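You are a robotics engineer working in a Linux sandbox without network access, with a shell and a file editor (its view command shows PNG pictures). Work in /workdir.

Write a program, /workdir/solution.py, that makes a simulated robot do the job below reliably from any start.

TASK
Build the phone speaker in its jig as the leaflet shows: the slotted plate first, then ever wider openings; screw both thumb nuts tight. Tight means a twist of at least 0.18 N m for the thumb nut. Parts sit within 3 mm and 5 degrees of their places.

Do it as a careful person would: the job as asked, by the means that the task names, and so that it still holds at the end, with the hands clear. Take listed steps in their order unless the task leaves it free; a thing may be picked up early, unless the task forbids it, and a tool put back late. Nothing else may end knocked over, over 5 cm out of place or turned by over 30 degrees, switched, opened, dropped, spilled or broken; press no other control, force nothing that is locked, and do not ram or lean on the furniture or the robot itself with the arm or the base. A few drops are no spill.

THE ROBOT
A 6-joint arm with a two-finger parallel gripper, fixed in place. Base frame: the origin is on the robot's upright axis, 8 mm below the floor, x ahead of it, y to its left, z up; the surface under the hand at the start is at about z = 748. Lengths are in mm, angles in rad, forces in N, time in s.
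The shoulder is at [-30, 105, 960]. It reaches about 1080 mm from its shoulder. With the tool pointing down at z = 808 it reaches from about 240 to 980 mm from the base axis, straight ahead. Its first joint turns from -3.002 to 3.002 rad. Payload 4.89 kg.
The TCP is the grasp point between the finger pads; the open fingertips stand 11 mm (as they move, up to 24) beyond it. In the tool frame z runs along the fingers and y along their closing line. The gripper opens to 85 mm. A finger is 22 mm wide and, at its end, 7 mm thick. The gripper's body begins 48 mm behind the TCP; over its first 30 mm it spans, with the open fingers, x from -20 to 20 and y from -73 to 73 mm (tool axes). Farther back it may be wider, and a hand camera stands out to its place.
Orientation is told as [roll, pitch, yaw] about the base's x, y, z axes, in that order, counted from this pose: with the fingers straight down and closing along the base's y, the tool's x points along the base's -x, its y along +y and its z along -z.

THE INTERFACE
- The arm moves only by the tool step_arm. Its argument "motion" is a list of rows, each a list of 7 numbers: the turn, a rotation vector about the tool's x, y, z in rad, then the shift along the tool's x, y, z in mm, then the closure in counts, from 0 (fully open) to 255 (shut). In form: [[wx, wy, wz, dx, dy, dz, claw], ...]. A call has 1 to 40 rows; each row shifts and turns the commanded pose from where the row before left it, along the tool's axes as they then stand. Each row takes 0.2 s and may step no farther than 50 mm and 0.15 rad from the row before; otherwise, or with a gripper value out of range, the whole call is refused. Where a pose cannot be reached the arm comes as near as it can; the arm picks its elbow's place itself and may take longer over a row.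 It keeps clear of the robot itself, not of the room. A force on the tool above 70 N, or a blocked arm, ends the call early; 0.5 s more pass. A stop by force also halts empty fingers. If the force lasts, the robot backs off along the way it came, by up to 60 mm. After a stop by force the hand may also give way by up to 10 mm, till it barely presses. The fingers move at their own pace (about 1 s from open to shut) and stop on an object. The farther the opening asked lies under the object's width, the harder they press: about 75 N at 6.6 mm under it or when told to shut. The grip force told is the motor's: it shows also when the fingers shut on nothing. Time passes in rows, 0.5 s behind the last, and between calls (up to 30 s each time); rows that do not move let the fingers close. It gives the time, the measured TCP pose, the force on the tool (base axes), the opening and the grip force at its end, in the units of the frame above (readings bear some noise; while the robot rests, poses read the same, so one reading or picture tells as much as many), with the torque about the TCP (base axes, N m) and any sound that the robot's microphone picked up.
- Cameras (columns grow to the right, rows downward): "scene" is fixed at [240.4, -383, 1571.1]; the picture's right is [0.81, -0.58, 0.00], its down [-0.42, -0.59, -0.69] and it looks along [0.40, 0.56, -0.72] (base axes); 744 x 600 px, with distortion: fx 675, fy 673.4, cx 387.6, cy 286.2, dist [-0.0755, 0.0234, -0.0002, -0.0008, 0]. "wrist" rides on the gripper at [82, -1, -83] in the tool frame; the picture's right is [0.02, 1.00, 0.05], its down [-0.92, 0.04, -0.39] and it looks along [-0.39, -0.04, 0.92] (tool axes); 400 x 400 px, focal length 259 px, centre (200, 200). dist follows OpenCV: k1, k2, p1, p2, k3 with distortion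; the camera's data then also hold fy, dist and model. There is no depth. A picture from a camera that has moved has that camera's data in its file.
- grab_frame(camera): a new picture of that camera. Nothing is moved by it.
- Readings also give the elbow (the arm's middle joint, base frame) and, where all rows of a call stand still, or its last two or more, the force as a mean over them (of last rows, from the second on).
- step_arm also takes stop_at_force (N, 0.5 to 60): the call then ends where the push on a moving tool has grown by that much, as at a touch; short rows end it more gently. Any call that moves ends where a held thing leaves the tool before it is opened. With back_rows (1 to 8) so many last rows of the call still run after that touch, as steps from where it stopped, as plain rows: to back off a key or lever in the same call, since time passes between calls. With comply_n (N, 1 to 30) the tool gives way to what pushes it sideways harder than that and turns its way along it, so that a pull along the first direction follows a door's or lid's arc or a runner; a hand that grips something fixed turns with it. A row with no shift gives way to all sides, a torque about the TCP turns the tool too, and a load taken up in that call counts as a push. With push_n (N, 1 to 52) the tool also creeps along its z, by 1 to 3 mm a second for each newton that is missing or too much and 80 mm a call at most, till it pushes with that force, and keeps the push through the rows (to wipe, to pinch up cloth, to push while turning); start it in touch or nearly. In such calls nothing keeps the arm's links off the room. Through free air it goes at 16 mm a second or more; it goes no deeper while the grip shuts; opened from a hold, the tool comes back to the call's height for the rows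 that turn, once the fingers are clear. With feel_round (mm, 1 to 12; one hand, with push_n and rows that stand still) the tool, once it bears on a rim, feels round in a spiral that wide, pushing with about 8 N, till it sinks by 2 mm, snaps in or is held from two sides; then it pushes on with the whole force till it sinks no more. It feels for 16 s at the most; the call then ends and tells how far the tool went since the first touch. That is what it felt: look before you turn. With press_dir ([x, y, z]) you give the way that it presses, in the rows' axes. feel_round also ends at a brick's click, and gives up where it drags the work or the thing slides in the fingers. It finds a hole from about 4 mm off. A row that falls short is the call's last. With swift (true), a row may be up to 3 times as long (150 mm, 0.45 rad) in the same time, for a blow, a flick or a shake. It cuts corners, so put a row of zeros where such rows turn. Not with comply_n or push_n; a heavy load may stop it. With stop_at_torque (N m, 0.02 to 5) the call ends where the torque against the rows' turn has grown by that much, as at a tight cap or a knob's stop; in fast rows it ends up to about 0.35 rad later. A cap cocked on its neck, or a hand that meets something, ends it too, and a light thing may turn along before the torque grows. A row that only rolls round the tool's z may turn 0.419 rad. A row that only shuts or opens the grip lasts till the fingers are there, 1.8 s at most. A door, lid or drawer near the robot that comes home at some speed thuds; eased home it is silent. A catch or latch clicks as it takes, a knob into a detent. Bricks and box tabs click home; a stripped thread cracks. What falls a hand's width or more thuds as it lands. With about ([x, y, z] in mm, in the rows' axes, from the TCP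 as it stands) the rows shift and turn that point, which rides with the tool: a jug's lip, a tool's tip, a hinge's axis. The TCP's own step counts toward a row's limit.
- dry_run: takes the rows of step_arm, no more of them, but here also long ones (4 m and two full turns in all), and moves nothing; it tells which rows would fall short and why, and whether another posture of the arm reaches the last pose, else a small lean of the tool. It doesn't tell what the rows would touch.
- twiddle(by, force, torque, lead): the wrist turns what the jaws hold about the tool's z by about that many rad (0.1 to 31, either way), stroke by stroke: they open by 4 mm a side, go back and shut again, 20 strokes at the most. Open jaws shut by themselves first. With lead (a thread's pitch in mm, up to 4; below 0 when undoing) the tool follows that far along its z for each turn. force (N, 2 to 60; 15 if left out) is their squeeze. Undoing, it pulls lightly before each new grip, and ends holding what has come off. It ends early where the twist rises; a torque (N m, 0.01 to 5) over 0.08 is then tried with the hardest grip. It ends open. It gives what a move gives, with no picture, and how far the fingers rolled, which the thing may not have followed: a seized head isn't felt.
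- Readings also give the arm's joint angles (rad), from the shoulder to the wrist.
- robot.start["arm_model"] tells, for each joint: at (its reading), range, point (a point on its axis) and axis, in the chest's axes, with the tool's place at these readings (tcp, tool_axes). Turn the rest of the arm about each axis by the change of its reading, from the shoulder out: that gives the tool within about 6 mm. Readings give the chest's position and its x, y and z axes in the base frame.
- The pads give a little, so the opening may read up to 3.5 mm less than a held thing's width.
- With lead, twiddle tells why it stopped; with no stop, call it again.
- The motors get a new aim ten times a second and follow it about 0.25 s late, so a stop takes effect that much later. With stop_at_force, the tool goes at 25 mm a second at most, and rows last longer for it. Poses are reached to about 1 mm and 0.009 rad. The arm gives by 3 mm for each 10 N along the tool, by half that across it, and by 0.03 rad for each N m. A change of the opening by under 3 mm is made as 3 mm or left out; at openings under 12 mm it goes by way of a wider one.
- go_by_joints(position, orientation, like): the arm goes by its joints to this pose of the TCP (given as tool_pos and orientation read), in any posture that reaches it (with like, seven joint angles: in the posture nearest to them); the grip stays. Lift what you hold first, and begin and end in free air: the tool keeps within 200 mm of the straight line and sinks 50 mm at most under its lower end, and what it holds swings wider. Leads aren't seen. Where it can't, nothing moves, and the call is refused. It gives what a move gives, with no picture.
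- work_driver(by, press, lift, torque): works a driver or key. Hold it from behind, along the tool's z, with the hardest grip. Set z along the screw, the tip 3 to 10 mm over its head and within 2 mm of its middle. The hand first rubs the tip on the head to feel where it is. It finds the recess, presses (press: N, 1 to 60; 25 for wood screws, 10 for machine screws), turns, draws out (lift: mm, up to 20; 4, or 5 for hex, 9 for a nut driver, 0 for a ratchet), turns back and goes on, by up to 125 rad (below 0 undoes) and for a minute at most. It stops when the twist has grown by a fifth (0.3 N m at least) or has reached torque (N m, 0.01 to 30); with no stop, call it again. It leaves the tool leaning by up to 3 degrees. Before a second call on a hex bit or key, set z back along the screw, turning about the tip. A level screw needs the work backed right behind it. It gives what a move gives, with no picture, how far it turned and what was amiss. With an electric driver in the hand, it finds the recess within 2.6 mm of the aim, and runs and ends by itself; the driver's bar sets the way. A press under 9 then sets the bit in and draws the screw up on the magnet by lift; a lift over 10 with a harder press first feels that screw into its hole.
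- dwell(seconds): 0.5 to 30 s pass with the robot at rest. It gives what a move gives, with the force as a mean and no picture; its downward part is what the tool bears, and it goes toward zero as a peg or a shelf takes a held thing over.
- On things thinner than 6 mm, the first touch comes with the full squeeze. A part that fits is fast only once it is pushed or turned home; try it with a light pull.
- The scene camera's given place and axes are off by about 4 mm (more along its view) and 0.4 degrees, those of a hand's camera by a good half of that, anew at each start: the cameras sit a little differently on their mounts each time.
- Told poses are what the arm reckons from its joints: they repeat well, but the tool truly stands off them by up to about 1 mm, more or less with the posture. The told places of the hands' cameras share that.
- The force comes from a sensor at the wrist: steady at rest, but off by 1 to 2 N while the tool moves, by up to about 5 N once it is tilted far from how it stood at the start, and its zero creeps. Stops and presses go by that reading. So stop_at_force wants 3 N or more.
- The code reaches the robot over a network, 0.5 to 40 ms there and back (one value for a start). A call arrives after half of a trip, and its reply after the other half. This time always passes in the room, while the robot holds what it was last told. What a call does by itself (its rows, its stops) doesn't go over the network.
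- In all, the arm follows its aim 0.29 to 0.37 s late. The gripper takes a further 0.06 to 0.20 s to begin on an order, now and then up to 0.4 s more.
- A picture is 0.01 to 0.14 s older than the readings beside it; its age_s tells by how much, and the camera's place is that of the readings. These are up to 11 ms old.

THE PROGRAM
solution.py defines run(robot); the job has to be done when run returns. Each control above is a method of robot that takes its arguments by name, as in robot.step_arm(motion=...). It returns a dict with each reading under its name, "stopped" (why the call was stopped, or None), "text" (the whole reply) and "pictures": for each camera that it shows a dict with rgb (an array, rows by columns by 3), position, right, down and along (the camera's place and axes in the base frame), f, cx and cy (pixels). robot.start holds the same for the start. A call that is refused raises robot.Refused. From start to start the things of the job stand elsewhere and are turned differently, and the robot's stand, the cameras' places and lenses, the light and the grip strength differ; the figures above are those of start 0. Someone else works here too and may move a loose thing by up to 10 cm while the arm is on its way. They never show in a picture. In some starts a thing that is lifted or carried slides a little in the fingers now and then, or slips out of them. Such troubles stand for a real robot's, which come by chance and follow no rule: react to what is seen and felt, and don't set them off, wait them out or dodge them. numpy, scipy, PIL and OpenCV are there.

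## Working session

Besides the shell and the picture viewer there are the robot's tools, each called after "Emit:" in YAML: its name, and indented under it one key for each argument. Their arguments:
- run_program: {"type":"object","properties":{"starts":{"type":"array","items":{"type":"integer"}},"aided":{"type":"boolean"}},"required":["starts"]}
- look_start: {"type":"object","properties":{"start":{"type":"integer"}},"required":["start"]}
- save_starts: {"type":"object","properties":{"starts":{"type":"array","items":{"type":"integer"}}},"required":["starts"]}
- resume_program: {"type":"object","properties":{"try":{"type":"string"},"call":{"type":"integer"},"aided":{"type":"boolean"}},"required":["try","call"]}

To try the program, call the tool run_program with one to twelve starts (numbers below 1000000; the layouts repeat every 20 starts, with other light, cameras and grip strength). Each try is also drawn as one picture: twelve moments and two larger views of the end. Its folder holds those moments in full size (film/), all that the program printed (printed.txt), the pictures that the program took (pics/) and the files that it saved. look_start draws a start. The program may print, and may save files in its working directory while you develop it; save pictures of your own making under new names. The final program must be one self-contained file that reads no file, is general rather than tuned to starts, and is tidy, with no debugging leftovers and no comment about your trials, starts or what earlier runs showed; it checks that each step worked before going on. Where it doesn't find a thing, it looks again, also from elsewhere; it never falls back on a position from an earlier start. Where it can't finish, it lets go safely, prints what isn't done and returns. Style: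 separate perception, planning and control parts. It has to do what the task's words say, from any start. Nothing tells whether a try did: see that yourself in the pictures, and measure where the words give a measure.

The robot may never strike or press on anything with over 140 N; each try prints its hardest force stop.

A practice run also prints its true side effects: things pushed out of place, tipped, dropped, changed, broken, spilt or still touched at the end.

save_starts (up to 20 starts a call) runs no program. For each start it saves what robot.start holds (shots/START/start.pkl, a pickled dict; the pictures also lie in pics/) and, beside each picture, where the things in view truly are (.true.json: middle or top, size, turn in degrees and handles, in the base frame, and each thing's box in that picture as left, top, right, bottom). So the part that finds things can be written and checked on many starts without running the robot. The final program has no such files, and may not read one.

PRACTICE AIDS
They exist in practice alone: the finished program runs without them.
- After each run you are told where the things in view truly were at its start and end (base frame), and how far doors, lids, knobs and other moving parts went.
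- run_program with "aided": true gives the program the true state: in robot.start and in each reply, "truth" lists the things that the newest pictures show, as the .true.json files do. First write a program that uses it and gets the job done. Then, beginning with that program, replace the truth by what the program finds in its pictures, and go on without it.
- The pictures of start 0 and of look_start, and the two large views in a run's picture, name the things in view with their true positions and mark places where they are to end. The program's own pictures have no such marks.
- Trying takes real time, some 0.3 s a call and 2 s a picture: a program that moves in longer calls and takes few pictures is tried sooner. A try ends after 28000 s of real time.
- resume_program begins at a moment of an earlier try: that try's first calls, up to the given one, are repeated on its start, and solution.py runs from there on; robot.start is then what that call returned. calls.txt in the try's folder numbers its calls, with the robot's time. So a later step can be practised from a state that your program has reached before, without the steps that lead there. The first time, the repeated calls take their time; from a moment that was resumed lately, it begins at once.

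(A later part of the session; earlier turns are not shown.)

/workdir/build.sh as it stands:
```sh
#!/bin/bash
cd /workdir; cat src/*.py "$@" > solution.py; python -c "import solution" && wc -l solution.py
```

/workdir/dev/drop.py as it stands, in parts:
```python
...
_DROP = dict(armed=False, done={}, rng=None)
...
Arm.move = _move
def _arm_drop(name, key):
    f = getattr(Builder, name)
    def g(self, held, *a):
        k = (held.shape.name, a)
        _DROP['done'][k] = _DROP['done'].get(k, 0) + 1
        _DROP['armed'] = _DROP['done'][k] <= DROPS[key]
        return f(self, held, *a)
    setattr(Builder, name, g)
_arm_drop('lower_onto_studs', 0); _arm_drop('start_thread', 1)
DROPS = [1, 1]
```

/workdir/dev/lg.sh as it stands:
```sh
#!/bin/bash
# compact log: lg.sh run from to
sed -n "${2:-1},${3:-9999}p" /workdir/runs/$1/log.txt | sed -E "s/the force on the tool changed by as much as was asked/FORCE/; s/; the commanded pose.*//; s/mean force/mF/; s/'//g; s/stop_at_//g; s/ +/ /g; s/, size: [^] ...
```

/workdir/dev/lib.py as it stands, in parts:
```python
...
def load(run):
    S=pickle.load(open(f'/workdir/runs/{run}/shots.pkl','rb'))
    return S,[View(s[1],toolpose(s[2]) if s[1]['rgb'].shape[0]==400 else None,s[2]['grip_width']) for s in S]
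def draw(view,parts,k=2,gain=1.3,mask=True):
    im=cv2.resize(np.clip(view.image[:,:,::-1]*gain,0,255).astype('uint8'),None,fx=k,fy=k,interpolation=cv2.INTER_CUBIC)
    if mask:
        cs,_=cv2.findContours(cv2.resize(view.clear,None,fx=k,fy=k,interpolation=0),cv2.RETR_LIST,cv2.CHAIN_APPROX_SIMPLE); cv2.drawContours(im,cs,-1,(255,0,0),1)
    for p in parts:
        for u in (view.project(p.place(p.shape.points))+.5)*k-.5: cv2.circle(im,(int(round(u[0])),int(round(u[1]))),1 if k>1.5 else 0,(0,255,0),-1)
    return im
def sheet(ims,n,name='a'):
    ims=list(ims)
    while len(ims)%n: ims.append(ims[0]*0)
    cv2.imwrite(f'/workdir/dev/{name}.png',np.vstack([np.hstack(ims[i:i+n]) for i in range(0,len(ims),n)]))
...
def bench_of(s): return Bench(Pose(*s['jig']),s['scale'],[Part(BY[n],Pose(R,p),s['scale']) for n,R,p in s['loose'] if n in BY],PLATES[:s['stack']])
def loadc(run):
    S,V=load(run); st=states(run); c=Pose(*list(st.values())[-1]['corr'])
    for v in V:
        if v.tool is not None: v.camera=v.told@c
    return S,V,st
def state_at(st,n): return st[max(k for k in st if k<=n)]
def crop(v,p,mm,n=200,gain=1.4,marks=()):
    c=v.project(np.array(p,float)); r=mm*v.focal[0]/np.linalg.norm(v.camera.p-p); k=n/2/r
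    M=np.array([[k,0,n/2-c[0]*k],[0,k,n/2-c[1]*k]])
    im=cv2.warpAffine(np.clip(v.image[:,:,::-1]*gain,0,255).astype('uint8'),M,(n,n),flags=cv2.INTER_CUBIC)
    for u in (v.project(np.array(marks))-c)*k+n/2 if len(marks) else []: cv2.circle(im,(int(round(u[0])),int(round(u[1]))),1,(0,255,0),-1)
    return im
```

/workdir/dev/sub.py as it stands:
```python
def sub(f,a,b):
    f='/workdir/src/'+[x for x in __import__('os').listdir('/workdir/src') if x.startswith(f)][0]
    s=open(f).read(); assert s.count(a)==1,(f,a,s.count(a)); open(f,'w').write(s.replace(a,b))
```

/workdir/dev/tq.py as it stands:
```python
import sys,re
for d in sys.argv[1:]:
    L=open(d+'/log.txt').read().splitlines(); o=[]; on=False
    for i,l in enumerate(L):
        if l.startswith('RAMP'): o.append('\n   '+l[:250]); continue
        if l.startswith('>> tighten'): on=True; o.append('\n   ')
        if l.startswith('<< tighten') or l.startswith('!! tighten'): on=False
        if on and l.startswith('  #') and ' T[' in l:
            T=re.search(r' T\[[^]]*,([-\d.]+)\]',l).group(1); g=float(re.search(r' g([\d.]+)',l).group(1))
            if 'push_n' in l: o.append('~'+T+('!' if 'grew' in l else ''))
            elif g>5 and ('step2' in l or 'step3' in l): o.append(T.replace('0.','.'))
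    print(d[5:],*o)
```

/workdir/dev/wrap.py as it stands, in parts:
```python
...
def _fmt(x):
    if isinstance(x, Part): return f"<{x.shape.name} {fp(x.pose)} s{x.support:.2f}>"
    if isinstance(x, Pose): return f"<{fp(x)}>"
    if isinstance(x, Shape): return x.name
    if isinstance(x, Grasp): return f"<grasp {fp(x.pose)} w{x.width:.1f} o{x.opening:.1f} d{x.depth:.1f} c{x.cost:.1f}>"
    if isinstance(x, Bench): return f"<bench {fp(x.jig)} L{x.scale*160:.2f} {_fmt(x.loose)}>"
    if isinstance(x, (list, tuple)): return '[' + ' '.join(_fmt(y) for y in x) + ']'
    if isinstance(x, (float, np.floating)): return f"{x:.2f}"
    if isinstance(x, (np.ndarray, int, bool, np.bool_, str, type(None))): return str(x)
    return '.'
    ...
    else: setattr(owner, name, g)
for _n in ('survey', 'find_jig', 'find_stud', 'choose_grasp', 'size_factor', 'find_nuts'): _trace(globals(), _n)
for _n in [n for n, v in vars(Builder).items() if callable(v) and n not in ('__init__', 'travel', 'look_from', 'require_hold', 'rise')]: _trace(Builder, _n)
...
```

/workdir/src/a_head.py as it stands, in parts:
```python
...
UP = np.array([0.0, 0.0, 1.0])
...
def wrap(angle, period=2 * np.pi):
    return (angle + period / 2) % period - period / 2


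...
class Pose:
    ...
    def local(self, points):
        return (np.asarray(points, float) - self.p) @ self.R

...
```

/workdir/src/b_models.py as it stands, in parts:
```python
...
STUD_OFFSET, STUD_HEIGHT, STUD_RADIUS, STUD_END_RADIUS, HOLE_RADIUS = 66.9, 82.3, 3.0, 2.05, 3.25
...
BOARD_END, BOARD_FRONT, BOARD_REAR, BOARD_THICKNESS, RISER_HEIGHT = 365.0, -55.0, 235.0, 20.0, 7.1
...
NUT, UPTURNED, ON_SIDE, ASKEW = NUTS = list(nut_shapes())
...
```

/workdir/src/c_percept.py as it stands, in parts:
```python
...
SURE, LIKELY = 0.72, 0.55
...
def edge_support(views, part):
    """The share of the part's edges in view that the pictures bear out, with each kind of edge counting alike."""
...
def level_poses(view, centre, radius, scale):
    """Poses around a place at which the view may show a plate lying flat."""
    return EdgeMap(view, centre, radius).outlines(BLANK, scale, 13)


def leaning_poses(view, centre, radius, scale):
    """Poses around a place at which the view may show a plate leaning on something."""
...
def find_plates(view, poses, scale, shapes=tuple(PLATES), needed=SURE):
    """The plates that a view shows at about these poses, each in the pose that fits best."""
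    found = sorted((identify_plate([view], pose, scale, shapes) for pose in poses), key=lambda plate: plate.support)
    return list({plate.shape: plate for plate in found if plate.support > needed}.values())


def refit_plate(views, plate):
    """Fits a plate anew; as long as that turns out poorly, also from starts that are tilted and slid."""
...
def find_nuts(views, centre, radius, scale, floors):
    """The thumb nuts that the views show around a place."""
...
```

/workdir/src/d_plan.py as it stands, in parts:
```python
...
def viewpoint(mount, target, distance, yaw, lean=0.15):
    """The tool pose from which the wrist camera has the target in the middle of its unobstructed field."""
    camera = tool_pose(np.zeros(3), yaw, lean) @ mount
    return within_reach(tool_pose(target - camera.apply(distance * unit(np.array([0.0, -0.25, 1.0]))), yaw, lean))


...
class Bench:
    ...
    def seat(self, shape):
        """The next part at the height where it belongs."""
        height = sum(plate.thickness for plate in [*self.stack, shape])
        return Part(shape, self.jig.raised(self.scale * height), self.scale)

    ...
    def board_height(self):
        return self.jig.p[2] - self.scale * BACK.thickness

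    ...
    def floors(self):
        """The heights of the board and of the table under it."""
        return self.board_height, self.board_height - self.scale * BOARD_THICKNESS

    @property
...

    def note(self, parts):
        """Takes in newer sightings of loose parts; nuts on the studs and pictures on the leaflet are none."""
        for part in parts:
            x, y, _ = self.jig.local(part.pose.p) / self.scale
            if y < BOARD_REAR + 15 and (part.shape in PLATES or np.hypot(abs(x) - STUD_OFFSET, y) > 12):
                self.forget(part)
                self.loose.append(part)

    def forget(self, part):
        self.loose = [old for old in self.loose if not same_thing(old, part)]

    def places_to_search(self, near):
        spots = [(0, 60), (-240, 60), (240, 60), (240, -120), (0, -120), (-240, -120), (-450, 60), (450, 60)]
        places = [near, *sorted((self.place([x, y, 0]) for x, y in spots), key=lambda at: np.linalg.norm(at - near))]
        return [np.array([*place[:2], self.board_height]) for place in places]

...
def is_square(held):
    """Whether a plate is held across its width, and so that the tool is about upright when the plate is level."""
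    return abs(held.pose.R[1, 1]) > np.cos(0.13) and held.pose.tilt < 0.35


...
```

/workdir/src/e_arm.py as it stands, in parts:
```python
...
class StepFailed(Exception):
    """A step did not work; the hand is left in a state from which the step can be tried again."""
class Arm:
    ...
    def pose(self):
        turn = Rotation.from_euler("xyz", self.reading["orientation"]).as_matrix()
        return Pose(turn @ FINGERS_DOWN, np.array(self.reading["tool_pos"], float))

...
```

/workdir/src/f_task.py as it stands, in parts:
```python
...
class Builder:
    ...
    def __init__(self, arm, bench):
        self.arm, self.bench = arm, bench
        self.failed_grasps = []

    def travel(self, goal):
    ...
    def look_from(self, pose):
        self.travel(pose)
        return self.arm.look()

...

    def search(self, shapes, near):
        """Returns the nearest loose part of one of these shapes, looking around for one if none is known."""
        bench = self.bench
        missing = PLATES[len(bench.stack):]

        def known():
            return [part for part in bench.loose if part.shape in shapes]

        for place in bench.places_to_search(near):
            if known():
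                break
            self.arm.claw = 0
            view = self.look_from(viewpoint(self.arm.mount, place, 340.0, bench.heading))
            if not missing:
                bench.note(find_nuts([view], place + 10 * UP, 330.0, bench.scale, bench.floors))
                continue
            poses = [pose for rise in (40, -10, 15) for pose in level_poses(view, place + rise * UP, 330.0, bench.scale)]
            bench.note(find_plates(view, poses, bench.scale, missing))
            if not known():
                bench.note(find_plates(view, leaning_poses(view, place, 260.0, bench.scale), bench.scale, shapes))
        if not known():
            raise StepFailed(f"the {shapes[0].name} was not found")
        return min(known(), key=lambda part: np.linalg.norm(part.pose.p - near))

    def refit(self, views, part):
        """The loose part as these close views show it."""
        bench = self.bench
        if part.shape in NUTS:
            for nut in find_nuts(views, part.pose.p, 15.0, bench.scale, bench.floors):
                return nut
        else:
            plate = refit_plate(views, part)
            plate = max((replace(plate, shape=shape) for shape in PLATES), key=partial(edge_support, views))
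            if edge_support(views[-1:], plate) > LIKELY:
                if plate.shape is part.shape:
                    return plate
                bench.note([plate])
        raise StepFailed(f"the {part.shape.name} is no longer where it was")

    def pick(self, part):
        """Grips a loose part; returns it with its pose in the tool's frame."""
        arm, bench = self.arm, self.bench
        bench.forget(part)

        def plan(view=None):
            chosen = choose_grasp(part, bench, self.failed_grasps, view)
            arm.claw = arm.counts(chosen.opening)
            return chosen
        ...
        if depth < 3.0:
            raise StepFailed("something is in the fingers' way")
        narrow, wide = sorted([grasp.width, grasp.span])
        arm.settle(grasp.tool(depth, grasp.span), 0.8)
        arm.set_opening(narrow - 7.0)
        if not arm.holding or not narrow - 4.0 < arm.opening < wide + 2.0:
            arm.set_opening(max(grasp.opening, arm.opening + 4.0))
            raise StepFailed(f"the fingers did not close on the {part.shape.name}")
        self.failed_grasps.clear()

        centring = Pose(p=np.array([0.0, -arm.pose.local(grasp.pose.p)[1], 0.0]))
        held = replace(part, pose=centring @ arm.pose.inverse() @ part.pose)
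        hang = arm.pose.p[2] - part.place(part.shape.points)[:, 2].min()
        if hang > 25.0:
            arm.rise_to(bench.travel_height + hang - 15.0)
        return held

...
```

```bash
cd /workdir && python - <<'E'
exec(open('dev/sub.py').read())
sub('d','''        """The heights of the board and of the table under it."""
        return self.board_height, self.board_height - self.scale * BOARD_THICKNESS
''','''        """The heights of the board, of the table under it and of the stack's top."""
        nut = self.seat(NUT)
        return self.board_height, self.board_height - self.scale * BOARD_THICKNESS, nut.pose.p[2] - nut.thickness
''')
sub('d','''    def note(self, parts):
        """Takes in newer sightings of loose parts; nuts on the studs and pictures on the leaflet are none."""
        for part in parts:
            x, y, _ = self.jig.local(part.pose.p) / self.scale
            if y < BOARD_REAR + 15 and (part.shape in PLATES or np.hypot(abs(x) - STUD_OFFSET, y) > 12):
                self.forget(part)
                self.loose.append(part)
''','''    def may_be_loose(self, part):
        """False for a nut on a stud and for a picture on the leaflet."""
        x, y, _ = self.jig.local(part.pose.p) / self.scale
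        return y < BOARD_REAR + 15 and (part.shape in PLATES or np.hypot(abs(x) - STUD_OFFSET, y) > 10)

    def note(self, parts):
        """Takes in newer sightings of loose parts."""
        for part in filter(self.may_be_loose, parts):
            self.forget(part)
            self.loose.append(part)
''')
sub('f','''        self.failed_grasps = []
''','''        self.failed_grasps, self.false_sightings = [], []
''')
s=open('src/f_task.py').read()
a=s.index('    def search'); b=s.index('    def pick')
s=s[:a]+'''    def search(self, shapes, near):
        """Returns the nearest loose part of one of these shapes, looking around for one if none is known."""
        bench = self.bench
        missing = PLATES[len(bench.stack):]

        def known(doubted=self.false_sightings):
            return [part for part in bench.loose
                    if part.shape in shapes and all(np.linalg.norm(part.pose.p - place) > 12 for place in doubted)]

        for place in bench.places_to_search(near):
            if known():
                break
            self.arm.claw = 0
            view = self.look_from(viewpoint(self.arm.mount, place, 340.0, bench.heading))
            if not missing:
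                bench.note(find_nuts([view], place + 10 * UP, 330.0, bench.scale, bench.floors))
                continue
            poses = [pose for rise in (40, -10, 15) for pose in level_poses(view, place + rise * UP, 330.0, bench.scale)]
            bench.note(find_plates(view, poses, bench.scale, missing))
            if not known():
                bench.note(find_plates(view, leaning_poses(view, place, 260.0, bench.scale), bench.scale, shapes))
        found = known() or known(doubted=[])
        if not found:
            raise StepFailed(f"the {shapes[0].name} was not found")
        return min(found, key=lambda part: np.linalg.norm(part.pose.p - near))

    def refit(self, views, part):
        """The loose part as these close views show it."""
        bench = self.bench
        if part.shape in NUTS:
            for nut in filter(bench.may_be_loose, find_nuts(views, part.pose.p, 15.0, bench.scale, bench.floors)):
                return nut
        else:
            plate = refit_plate(views, part)
            plate = max((replace(plate, shape=shape) for shape in PLATES), key=partial(edge_support, views))
            if edge_support(views[-1:], plate) > LIKELY:
                if plate.shape is part.shape:
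                    return plate
                bench.note([plate])
        self.false_sightings.append(part.pose.p)
        raise StepFailed(f"the {part.shape.name} is not where it was seen")

'''+s[b:]
open('src/f_task.py','w').write(s)
sub('f','''        self.failed_grasps.clear()
''','''        self.failed_grasps, self.false_sightings = [], []
''')
w=open('dev/wrap.py').read()
w=w.replace(" d{x.depth:.1f} c{x.cost:.1f}>"," d{x.depth:.1f}>").replace("'size_factor', 'find_nuts')","'size_factor', 'identify_nut', 'choose_rest')")
w=w.replace("if isinstance(x, Bench): return","if isinstance(x, Bench) and 1: return")
open('dev/wrap.py','w').write(w)
d=open('dev/drop.py').read()
d=d[:d.index('def _arm_drop')]+'''def _arm_drop(name, key):
    f = getattr(Builder, name)
    def g(self, held, **a):
        k = (held.shape.name, tuple(a.values()))
        if held.shape is NUT or (held.shape in PLATES and is_square(held)):
            _DROP['done'][k] = _DROP['done'].get(k, 0) + 1
            _DROP['armed'] = _DROP['done'][k] <= DROPS[key]
        return f(self, held, **a)
    setattr(Builder, name, g)
_arm_drop('lower_onto_studs', 0); _arm_drop('start_thread', 1)
DROPS = [1, 1]
'''
open('dev/drop.py','w').write(d)
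E
printf 'DROPS = [0, 3]\nBuilder.ATTEMPTS = 20\n' > dev/dn.py; ./build.sh dev/drop.py dev/dn.py dev/wrap.py
```

```text
1614 solution.py
```

Emit:
run_program:
  starts: [120,121,122,123]
  aided: true

```text
start 120: the program ran to its end; ended at 1597 s after 877 calls; force stops 1, the hardest at 90 N; side effects: none; picture: runs/015_start120/film.png
truly, at the start (base frame, mm): phone slot plate middle [744.0, 349.0, 780.0], turned -74.0 degrees; horn plate middle [846.0, -62.0, 777.0], turned -68.0 degrees; horn plate middle [554.0, 290.0, 776.0], turned 139.0 degrees; horn plate middle [637.0, -73.0, 778.0], turned -56.0 degrees; horn plate middle [740.0, -66.0, 778.0], turned -76.0 degrees; horn plate middle [655.0, 343.0, 778.0], turned -73.0 degrees; horn plate middle [812.0, 161.0, 778.0], turned -88.0 degrees; horn plate middle [712.0, 142.0, 778.0], turned -77.0 degrees; thumb nut middle [591.0, 446.0, 774.0], turned 56.0 degrees; thumb nut middle [714.0, -204.0, 774.0], turned 5.0 degrees; speaker back middle [614.0, 120.0, 813.0], turned -77.0 degrees
truly, at the end (base frame, mm): phone slot plate middle [613.0, 121.0, 785.0], turned -78.0 degrees; horn plate middle [613.0, 120.0, 795.0], turned -78.0 degrees; horn plate middle [613.0, 121.0, 804.0], turned 102.0 degrees; horn plate middle [613.0, 120.0, 813.0], turned 102.0 degrees; horn plate middle [613.0, 121.0, 821.0], turned -78.0 degrees; horn plate middle [613.0, 121.0, 830.0], turned -78.0 degrees; horn plate middle [613.0, 120.0, 839.0], turned -78.0 degrees; horn plate middle [613.0, 121.0, 848.0], turned -77.0 degrees; thumb nut middle [626.0, 56.0, 858.0], turned -99.0 degrees; thumb nut middle [777.0, -63.0, 779.0], turned -167.0 degrees; grey project board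 middle [699.0, 139.0, 762.0], turned -77.0 degrees; speaker back middle [613.0, 120.0, 813.0], turned -78.0 degrees; speaker leaflet middle [955.0, 166.0, 881.0], turned -79.0 degrees
Not done: second thumb nut (the nut could not be screwed down).

start 121: the program ran to its end; ended at 1130 s after 605 calls; force stops 0; side effects: none; picture: runs/015_start121/film.png
truly, at the start (base frame, mm): phone slot plate middle [583.0, 377.0, 781.0], turned 84.0 degrees; horn plate middle [751.0, 11.0, 780.0], turned 82.0 degrees; horn plate middle [505.0, 378.0, 780.0], turned -88.0 degrees; horn plate middle [731.0, 192.0, 780.0], turned -79.0 degrees; horn plate middle [541.0, -21.0, 780.0], turned 119.0 degrees; horn plate middle [701.0, 392.0, 780.0], turned 103.0 degrees; horn plate middle [625.0, 192.0, 780.0], turned -92.0 degrees; horn plate middle [662.0, -18.0, 780.0], turned 82.0 degrees; thumb nut middle [519.0, 492.0, 776.0], turned 83.0 degrees; thumb nut middle [616.0, -117.0, 776.0], turned 49.0 degrees; speaker back middle [531.0, 170.0, 815.0], turned -83.0 degrees
truly, at the end (base frame, mm): phone slot plate middle [531.0, 170.0, 786.0], turned -83.0 degrees; horn plate middle [531.0, 170.0, 796.0], turned 97.0 degrees; horn plate middle [531.0, 171.0, 805.0], turned -83.0 degrees; horn plate middle [531.0, 171.0, 814.0], turned -83.0 degrees; horn plate middle [531.0, 171.0, 823.0], turned -83.0 degrees; horn plate middle [531.0, 171.0, 831.0], turned 97.0 degrees; horn plate middle [531.0, 170.0, 840.0], turned -83.0 degrees; horn plate middle [531.0, 170.0, 849.0], turned 97.0 degrees; thumb nut middle [539.0, 106.0, 860.0], turned 135.0 degrees; thumb nut middle [656.0, -28.0, 780.0], turned -60.0 degrees; grey project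 board middle [618.0, 182.0, 763.0], turned -83.0 degrees; speaker back middle [531.0, 171.0, 815.0], turned -83.0 degrees; speaker leaflet middle [874.0, 248.0, 882.0], turned -84.0 degrees
Not done: second thumb nut (the nut could not be screwed down).

start 122: the program ran to its end; ended at 1038 s after 626 calls; force stops 0; side effects: none; picture: runs/015_start122/film.png
truly, at the start (base frame, mm): phone slot plate middle [824.0, -111.0, 762.0], turned -93.0 degrees; horn plate middle [749.0, 83.0, 761.0], turned 61.0 degrees; horn plate middle [836.0, 74.0, 761.0], turned 71.0 degrees; horn plate middle [584.0, -305.0, 761.0], turned 87.0 degrees; horn plate middle [792.0, -338.0, 761.0], turned -101.0 degrees; horn plate middle [645.0, 100.0, 761.0], turned -105.0 degrees; horn plate middle [707.0, -312.0, 761.0], turned 89.0 degrees; horn plate middle [728.0, -118.0, 761.0], turned -98.0 degrees; thumb nut middle [726.0, 195.0, 756.0], turned -66.0 degrees; thumb nut middle [652.0, -424.0, 756.0], turned -26.0 degrees
truly, at the end (base frame, mm): phone slot plate middle [629.0, -104.0, 767.0], turned -98.0 degrees; horn plate middle [628.0, -104.0, 777.0], turned 82.0 degrees; horn plate middle [629.0, -104.0, 786.0], turned 82.0 degrees; horn plate middle [628.0, -104.0, 795.0], turned 82.0 degrees; horn plate middle [629.0, -104.0, 803.0], turned -98.0 degrees; horn plate middle [628.0, -104.0, 812.0], turned -98.0 degrees; horn plate middle [629.0, -104.0, 821.0], turned 82.0 degrees; horn plate middle [629.0, -103.0, 830.0], turned -98.0 degrees; thumb nut middle [638.0, -39.0, 841.0], turned -98.0 degrees; thumb nut middle [619.0, -169.0, 841.0], turned -110.0 degrees; speaker back middle [629.0, -104.0, 796.0], turned -98.0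 degrees; grey project board middle [716.0, -116.0, 744.0], turned -98.0 degrees; speaker leaflet middle [988.0, -71.0, 863.0], turned -99.0 degrees
The speaker is built and both thumb nuts are tight.

start 123: the program ran to its end; ended at 864 s after 528 calls; force stops 0; side effects: none; picture: runs/015_start123/film.png
truly, at the start (base frame, mm): phone slot plate middle [643.0, 81.0, 761.0], turned -97.0 degrees; horn plate middle [697.0, -316.0, 760.0], turned 64.0 degrees; horn plate middle [561.0, 101.0, 760.0], turned -100.0 degrees; horn plate middle [485.0, -275.0, 758.0], turned -124.0 degrees; horn plate middle [703.0, -94.0, 760.0], turned -106.0 degrees; horn plate middle [733.0, 69.0, 760.0], turned -97.0 degrees; horn plate middle [602.0, -291.0, 760.0], turned 79.0 degrees; horn plate middle [625.0, -111.0, 760.0], turned -97.0 degrees; thumb nut middle [603.0, 211.0, 756.0], turned -114.0 degrees; thumb nut middle [550.0, -422.0, 756.0], turned -92.0 degrees; speaker back middle [530.0, -99.0, 794.0], turned -97.0 degrees; grey project board middle [614.0, -110.0, 744.0], turned -97.0 degrees; speaker leaflet middle [865.0, -149.0, 864.0], turned -97.0 degrees
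truly, at the end (base frame, mm): phone slot plate middle [530.0, -100.0, 766.0], turned -98.0 degrees; horn plate middle [530.0, -99.0, 776.0], turned 82.0 degrees; horn plate middle [530.0, -99.0, 784.0], turned -98.0 degrees; horn plate middle [530.0, -99.0, 793.0], turned -98.0 degrees; horn plate middle [530.0, -99.0, 801.0], turned -98.0 degrees; horn plate middle [530.0, -99.0, 810.0], turned -98.0 degrees; horn plate middle [530.0, -99.0, 818.0], turned 82.0 degrees; horn plate middle [530.0, -99.0, 826.0], turned -97.0 degrees; thumb nut middle [539.0, -37.0, 837.0], turned 54.0 degrees; thumb nut middle [522.0, -161.0, 837.0], turned -102.0 degrees; speaker back middle [530.0, -99.0, 794.0], turned -98.0 degrees; grey project board middle [614.0, -110.0, 744.0], turned -97.0 degrees; speaker leaflet middle [865.0, -149.0, 864.0], turned -97.0 degrees
The speaker is built and both thumb nuts are tight.
```

```bash
cd /workdir && cat > dev/ns.py <<'E'
import sys,re,pickle,numpy as np
ab={'thumb nut':'N','upturned thumb nut':'U','thumb nut on its side':'S','thumb nut lying askew':'A'}
for d in sys.argv[1:]:
    L=open(d+'/log.txt').read().splitlines(); S=pickle.load(open(d+'/shots.pkl','rb')); o=[]; shot=0; on=False
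    for i,l in enumerate(L):
        if ' shot ' in l: shot=int(l.split()[2])
        if l.startswith('>> add_nut'): on=True; o.append('\n  NUT')
        if not on: continue
        m=re.match(r'<< refit <([a-z ]+) \[([^]]*)\].* s([\d.]+)>',l)
        if m:
            p=np.array(m.group(2).split(),float); T=[t for t in S[shot][3] or [] if t['name']=='thumb nut' and np.linalg.norm(np.array(t['centre'])[:2]-p[:2])<15]
            o.append(ab[m.group(1)]+m.group(3)[-3:]+(f"(t{T[0]['tilt']} s{shot})" if T and '[. .]' not in L[i-2]+L[i-1]+L[i-3] else '' if T or not S[shot][3] else f'(none s{shot})'))
        if l.startswith('!!') and not L[i-1].startswith('!!'):
            o.append('DROP;' if 'DROPPED' in l else 'tip;' if 'right way' in l else '['+' '.join(l.replace('FAILED ','').replace('the ','').split()[1:])[:28]+f' s{shot} l{i}]')
        if 'limit' in l or 'above' in l or 'blocked' in l: o.append(f'HARD l{i}')
        if l.startswith('<< nut_is_down'): o.append(l[3:])
    print(d[5:],*o)
E
python dev/ns.py runs/015_*; python dev/tq.py runs/015_* | cut -c1-300
```

```text
015_start120 
  NUT N.00(t0 s58) N.00 DROP; N.97(t0 s62) N.00 DROP; A.72(none s69) HARD l553 [pick stopped in row 1: force s69 l554] HARD l554 U.98(t180 s72) U.99 tip; A.72(t90 s78) A.72 tip; N.97(t11 s83) N.88 [pick something is in fingers s84 l676] N.98(t11 s88) N.76 DROP; A.72(t90 s92) A.72 tip; A.72(t90 s98) A.72 tip; N.00(t0 s103) N.96 nut_is_down True  
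  NUT A.72(t90 s113) A.72 tip; S.72(t90 s119) A.72 tip; S.73(t90 s125) A.72 tip; A.72(t90 s131) A.72 tip; A.72(t90 s137) A.72 tip; A.72(t90 s143) [refit thumb nut lying askew  s144 l1276] [tighten part left fingers s145 l1289] A.72(t90 s157) A.72 tip; A.72(t90 s163) A.72 tip; [tighten part left fingers s166 l1435] [refit thumb nut lying askew  s171 l1466] A.72(t90 s183) [refit thumb nut lying askew  s184 l1536] A.72(t90 s190) A.72 tip; A.72(t90 s196) [refit thumb nut lying askew  s197 l1630] A.72(t90 s201) A.72 tip; A.72(t90 s208) [refit thumb nut lying askew  s209 l1718] A.72(t90 s213) A.72 tip; [refit thumb nut on its side  s219 l1794] [refit thumb nut lying askew  s223 l1824] A.72(t90 s235) A.72 tip; [add_nut nut could not be scr s237 l1916]
015_start121 
  NUT N.00(t0 s58) N.00 DROP; N.00(t0 s62) N.98 DROP; nut_is_down True  
  NUT U.97(t180 s72) U.93 tip; A.72(t90 s78) [refit thumb nut lying askew  s79 l665] S.72(t90 s83) [refit thumb nut on its side  s84 l699] S.72(t90 s88) [refit thumb nut on its side  s89 l731] [refit thumb nut on its side  s94 l764] [refit thumb nut on its side  s99 l796] [refit thumb nut on its side  s111 l860] A.72(t90 s123) A.72 tip; A.72(t90 s129) [refit thumb nut lying askew  s130 l979] A.72(t90 s134) [refit thumb nut lying askew  s135 l1012] A.72(t90 s147) [refit thumb nut lying askew  s148 l1082] A.72(t90 s152) [refit thumb nut lying askew  s153 l1115] A.72(t90 s157) [refit thumb nut lying askew  s158 l1148] A.72(t90 s162) [refit thumb nut lying askew  s163 l1180] A.72(t90 s167) [refit thumb nut lying askew  s168 l1214] [refit thumb nut on its side  s173 l1245] A.72(t90 s178) [refit thumb nut lying askew  s179 l1285] [refit thumb nut on its side  s185 l1325] A.72(t90 s197) [refit thumb nut lying askew  s198 l1396] A.72(t90 s202) [refit thumb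 nut lying askew  s203 l1428] [add_nut nut could not be scr s203 l1431]
015_start122 
  NUT N.93(t0 s59) N.83 DROP; nut_is_down True  
  NUT N.92(t0 s64) N.82 DROP; U.95(t180 s69) U.89 tip; S.81(t90 s75) [refit thumb nut on its side  s76 l695] S.82(t90 s80) [refit thumb nut on its side  s81 l726] S.75(t90 s93) [refit thumb nut on its side  s94 l792] S.75(t90 s106) [refit thumb nut on its side  s107 l859] S.80(t90 s119) S.75 tip; N.82(t0 s125) N.75 DROP; N.97(t0 s130) N.87 DROP; N.93(t0 s135) N.88 nut_is_down True 
015_start123 
  NUT N.97(t0 s58) N.94 DROP; nut_is_down True  
  NUT N.00(t0 s63) N.93 DROP; [refit thumb nut on its side  s68 l609] [refit thumb nut on its side  s72 l636] A.72(none s76) A.72(none s77) [pick something is in fingers s77 l675] A.72(none s82) [refit thumb nut lying askew  s83 l712] [refit thumb nut on its side  s88 l742] S.86(t90 s93) S.81 tip; [refit thumb nut on its side  s98 l820] N.00(t0 s103) N.97 DROP; U.98(t180 s108) U.97 tip; N.87(t10 s113) N.75 DROP; nut_is_down True 
015_start120 
    ~0.0 ~0.01 ~0.02 ~0.01 ~0.01 ~-0.09! ~-0.09! 
    
   
015_start121 
    ~0.02 ~0.0 ~0.0 ~0.03 ~0.01 ~-0.1!
015_start122 
    ~0.02 ~0.01 ~0.01 ~0.0 ~0.02 ~-0.1! ~-0.11! 
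    ~-0.01 ~-0.01 ~0.0 ~-0.01 ~-0.09! ~-0.16!
015_start123 
    ~0.04 ~0.05 ~0.04 ~0.05 ~0.05 ~-0.15! ~-0.26! 
    ~0.06 ~0.04 ~0.04 ~0.04 ~0.05 ~-0.09! ~-0.28!
```

```bash
cd /workdir && cat > dev/t8.py <<'E'
exec(open('/workdir/dev/lib.py').read())
ims=[]
for run,ks in (('120',(78,113,143)),('121',(78,129)),('122',(75,119)),('123',(93,))):
    S,V,st=loadc('015_start'+run)
    for k in ks:
        t=min((t for t in S[k][3] if t['name']=='thumb nut'),key=lambda t:t['centre'][2]); c=np.array(t['centre'],float); print(run,k,t['size'],t['yaw'],t['foot_top_z'],bench_of(state_at(st,S[k][0])).board_height.round(1))
        ims+=[crop(V[j],c,24,200,1.5) for j in (k-1,k,k+1)]
sheet(ims,6)
E
python dev/t8.py; dev/lg.sh 015_start120 535 560 220
```

```text
120 78 [25.0, 25.0, 14.0] 134.0 [765.0, 785.0] 767.2
120 113 [25.0, 25.0, 14.0] -70.0 [762.0, 796.0] 767.2
120 143 [25.0, 25.0, 14.0] -167.0 [762.0, 796.0] 767.2
121 78 [25.0, 25.0, 14.0] -38.0 [764.0, 797.0] 768.4
121 129 [25.0, 25.0, 14.0] -60.0 [764.0, 797.0] 768.4
122 75 [26.0, 26.0, 14.0] -6.0 [744.0, 778.0] 749.3
122 119 [26.0, 26.0, 14.0] -6.0 [744.0, 778.0] 749.3
123 93 [24.0, 24.0, 13.0] -101.0 [831.0, 844.0] 748.4
<< measure_stud None 
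>> bring [[thumb nut upturned thumb nut thumb nut on its side thumb nut lying askew] [629.8 56.4 903. ] .]
>> search [[thumb nut upturned thumb nut thumb nut on its side thumb nut lying askew] [629.8 56.4 903. ]]
 #260 t350.7 step25 p[674.3,50.3,1010.8] o[0.002,0.15,0.22] F[-0.3,-0.5,-0.2] T[0.08,-0.03,-0.01] w85.2 g0.0 mF: [-0.34,-0.18,-0.37]
 #261 shot 68 wrist
<< identify_nut <upturned thumb nut [688.01 -46.67 780.94] rv[0. 0.] yaw -3.41 s0.89> 
<< identify_nut <thumb nut on its side [634.92 65.78 877.49] rv[-0. 0.] yaw 55.22 s0.68> 
<< identify_nut <thumb nut [972.38 197.39 761.32] rv[ 0. -0.] yaw 7.17 s0.73> 
<< identify_nut <thumb nut on its side [927.62 -34.96 792.13] rv[-0. -0.] yaw 60.99 s0.72> 
<< search <thumb nut lying askew [643.8 72.4 787.21] rv[0. 0.] yaw 0.00 s0.72> 
>> pick [<thumb nut lying askew [643.8 72.4 787.21] rv[0. 0.] yaw 0.00 s0.72>]
<< choose_grasp <grasp [643.8 72.4 787.21] rv[0. 0.] yaw -150.00 w10.5 o41.9 d16.6> 
 #262 t355.0 step8 p[673.9,78.8,927.1] o[0.005,0.0,0.524] F[-0.3,-0.9,0.6] T[0.13,-0.04,0.0] w42.0 g0.0 mF: [0.25,-0.28,0.25]
 #263 shot 69 wrist
>> refit [[.] <thumb nut lying askew [643.8 72.4 787.21] rv[0. 0.] yaw 0.00 s0.72>]
<< identify_nut <thumb nut on its side [633.49 63.03 877.49] rv[-0. 0.] yaw -115.41 s0.59> 
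<< refit <thumb nut lying askew [650.72 79.12 787.21] rv[0. 0.] yaw 0.00 s0.72> 
<< choose_grasp <grasp [650.72 79.12 787.21] rv[0. 0.] yaw -135.00 w10.5 o41.9 d16.6> 
 #264 t358.2 step9 p[652.8,84.8,868.9] o[0.026,-0.037,0.803] F[-3.8,16.0,61.5] T[1.24,0.39,0.68] w46.4 g35.3 
 #265 t359.1 step1 p[655.8,85.1,863.7] o[0.019,-0.037,0.813] F[0.7,0.2,-1.4] T[0.01,0.05,-0.02] w43.2 g0.2 stops so far: 1,the hardest at 90 N | stopped in row 1: the force on the tool passed its limit at 90 N (the readi
!! pick FAILED stopped in row 1: the force on the tool passed its limit at 90 N (the readings are from after the stop)
<< bring [643.8 72.4 787.21] 
>> nut_is_on [1]
 #266 t363.7 step20 p[554.1,87.7,918.5] o[-0.003,-0.002,2.71] F[0.0,0.0,-0.5] T[-0.01,0.01,-0.01] w42.0 g0.0 mF: [0.18,0.01,-0.29] | heard: thud | stops so far: 1,the hardest at 90 N
 #267 t364.6 step1 p[554.2,88.0,916.5] o[-0.004,-0.002,2.709] F[-0.1,0.1,0.1] T[0.0,-0.02,-0.03] w42.0 g0.1 stops so far: 1,the hardest at 90 N
 #268 shot 70 wrist
```

View /workdir/dev/a.png

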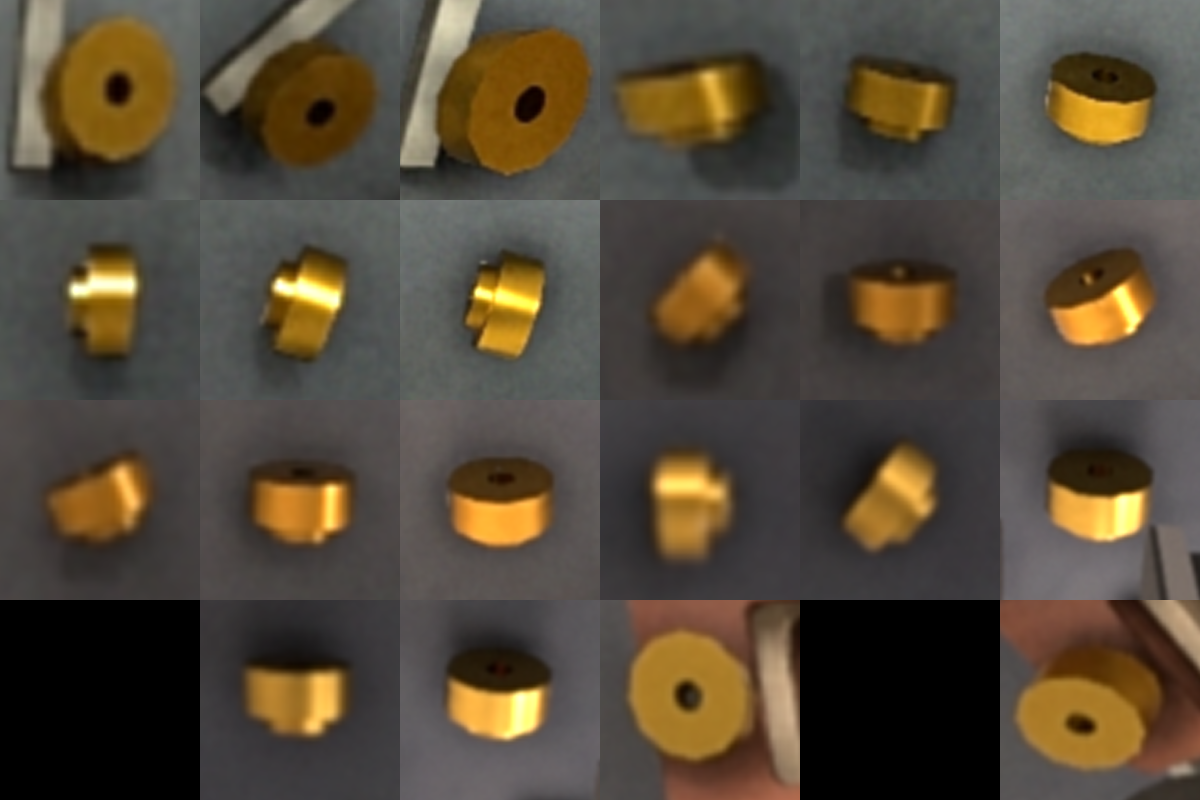

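```bash
cd /workdir && cat > dev/t8.py <<'E'
exec(open('/workdir/dev/lib.py').read())
ims=[]
for run,ks in (('120',(69,145,74,83,84)),('123',(68,76,77,93,113))):
    S,V,st=loadc('015_start'+run)
    for k in ks: ims.append(cv2.resize(draw(V[k],[],1,1.2,False),(300,300),interpolation=cv2.INTER_AREA))
sheet(ims,5)
E
python dev/t8.py; grep -n "choose_rest" runs/015_start120/log.txt | head -2;  n=$(grep -n "choose_rest" runs/015_start120/log.txt | head -1 | cut -d: -f1);  dev/lg.sh 015_start120 $((n-14)) $((n+5)) 190
```

```text
594:<< choose_rest <[744.31 -63.26 791.38] rv[ -0.   -54.43] yaw -122.32> 
643:<< choose_rest <[775.95 -65.13 786.17] rv[0.   0.11] yaw -167.32> 
>> refit [[. .] <upturned thumb nut [688.35 -46.86 780.94] rv[-0. 0.] yaw -1.01 s0.98>]
<< identify_nut <upturned thumb nut [688.34 -46.86 780.94] rv[-0. 0.] yaw 0.40 s0.99> 
<< refit <upturned thumb nut [688.34 -46.86 780.94] rv[-0. 0.] yaw 0.40 s0.99> 
<< choose_grasp <grasp [685.5 -48.53 780.1 ] rv[ 0. 28.65] yaw -149.60 w24.9 o36.9 d8.2> 
 #275 t378.1 step13 p[663.2,-61.7,827.9] o[0.0,-0.503,0.527] F[0.6,0.5,1.0] T[-0.12,0.12,-0.04] w37.2 g0.1 stops so far: 1,the hardest at 90 N
 #276 t380.4 step8 {force: 5} p[679.1,-52.5,794.4] o[0.0,-0.503,0.525] F[0.1,0.4,1.4] T[-0.12,0.08,-0.05] w37.2 g0.0 stops so far: 1,the hardest at 90 N
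 #277 t381.2 step1 p[679.1,-52.6,794.6] o[0.0,-0.503,0.525] F[0.3,0.4,1.2] T[-0.11,0.09,-0.04] w37.2 g0.1 stops so far: 1,the hardest at 90 N
 #278 t382.7 step1 p[679.1,-52.6,794.6] o[0.0,-0.503,0.525] F[0.3,0.6,1.7] T[-0.19,0.11,-0.06] w24.5 g45.7 mF: [0.28,0.29,1.33] | stops so far: 1,the hardest at 90 N
<< pick <upturned thumb nut [-2.94 0.02 17.21] rv[-15. -24.61] yaw -146.96 s0.99> 
>> start_thread [<upturned thumb nut [-2.94 0.02 17.21] rv[-15. -24.61] yaw -146.96 s0.99>]
!! start_thread FAILED the nut is not the right way up
>> put_down [<upturned thumb nut [-2.94 0.02 17.21] rv[-15. -24.61] yaw -146.96 s0.99>]
 #279 t386.4 step15 p[778.7,-86.1,944.4] o[-0.004,0.148,0.216] F[-0.5,-0.4,-0.6] T[0.07,-0.06,-0.02] w24.5 g45.4 mF: [-0.31,-0.51,-0.57] | stops so far: 1,the hardest at 90 N
 #280 shot 74 wrist
<< choose_rest <[744.31 -63.26 791.38] rv[ -0. -54.43] yaw -122.32> 
 #281 t390.5 step17 p[743.9,-63.5,935.9] o[-0.01,0.949,0.995] F[2.0,-1.5,-2.1] T[0.01,0.27,-0.31] w24.5 g45.4 mF: [1.81,-1.94,-2.04] | stops so far: 1,the hardest at 90 N
 #282 t398.6 step40 {force: 5} p[744.8,-62.2,793.8] o[-0.011,0.95,0.993] F[1.5,-1.3,-1.4] T[0.06,0.18,-0.26] w24.5 g44.9 stops so far: 1,the hardest at 90 N | stopped in row 37: FORCE
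 #283 t399.6 step1 p[744.8,-62.2,793.8] o[-0.011,0.95,0.993] F[1.3,-1.5,-0.9] T[0.07,0.17,-0.25] w33.2 g0.1 mF: [1.52,-1.55,-1.12] | stops so far: 1,the hardest at 90 N
<< put_down None 
<< bring [744.8 -62.2 793.8] 
```

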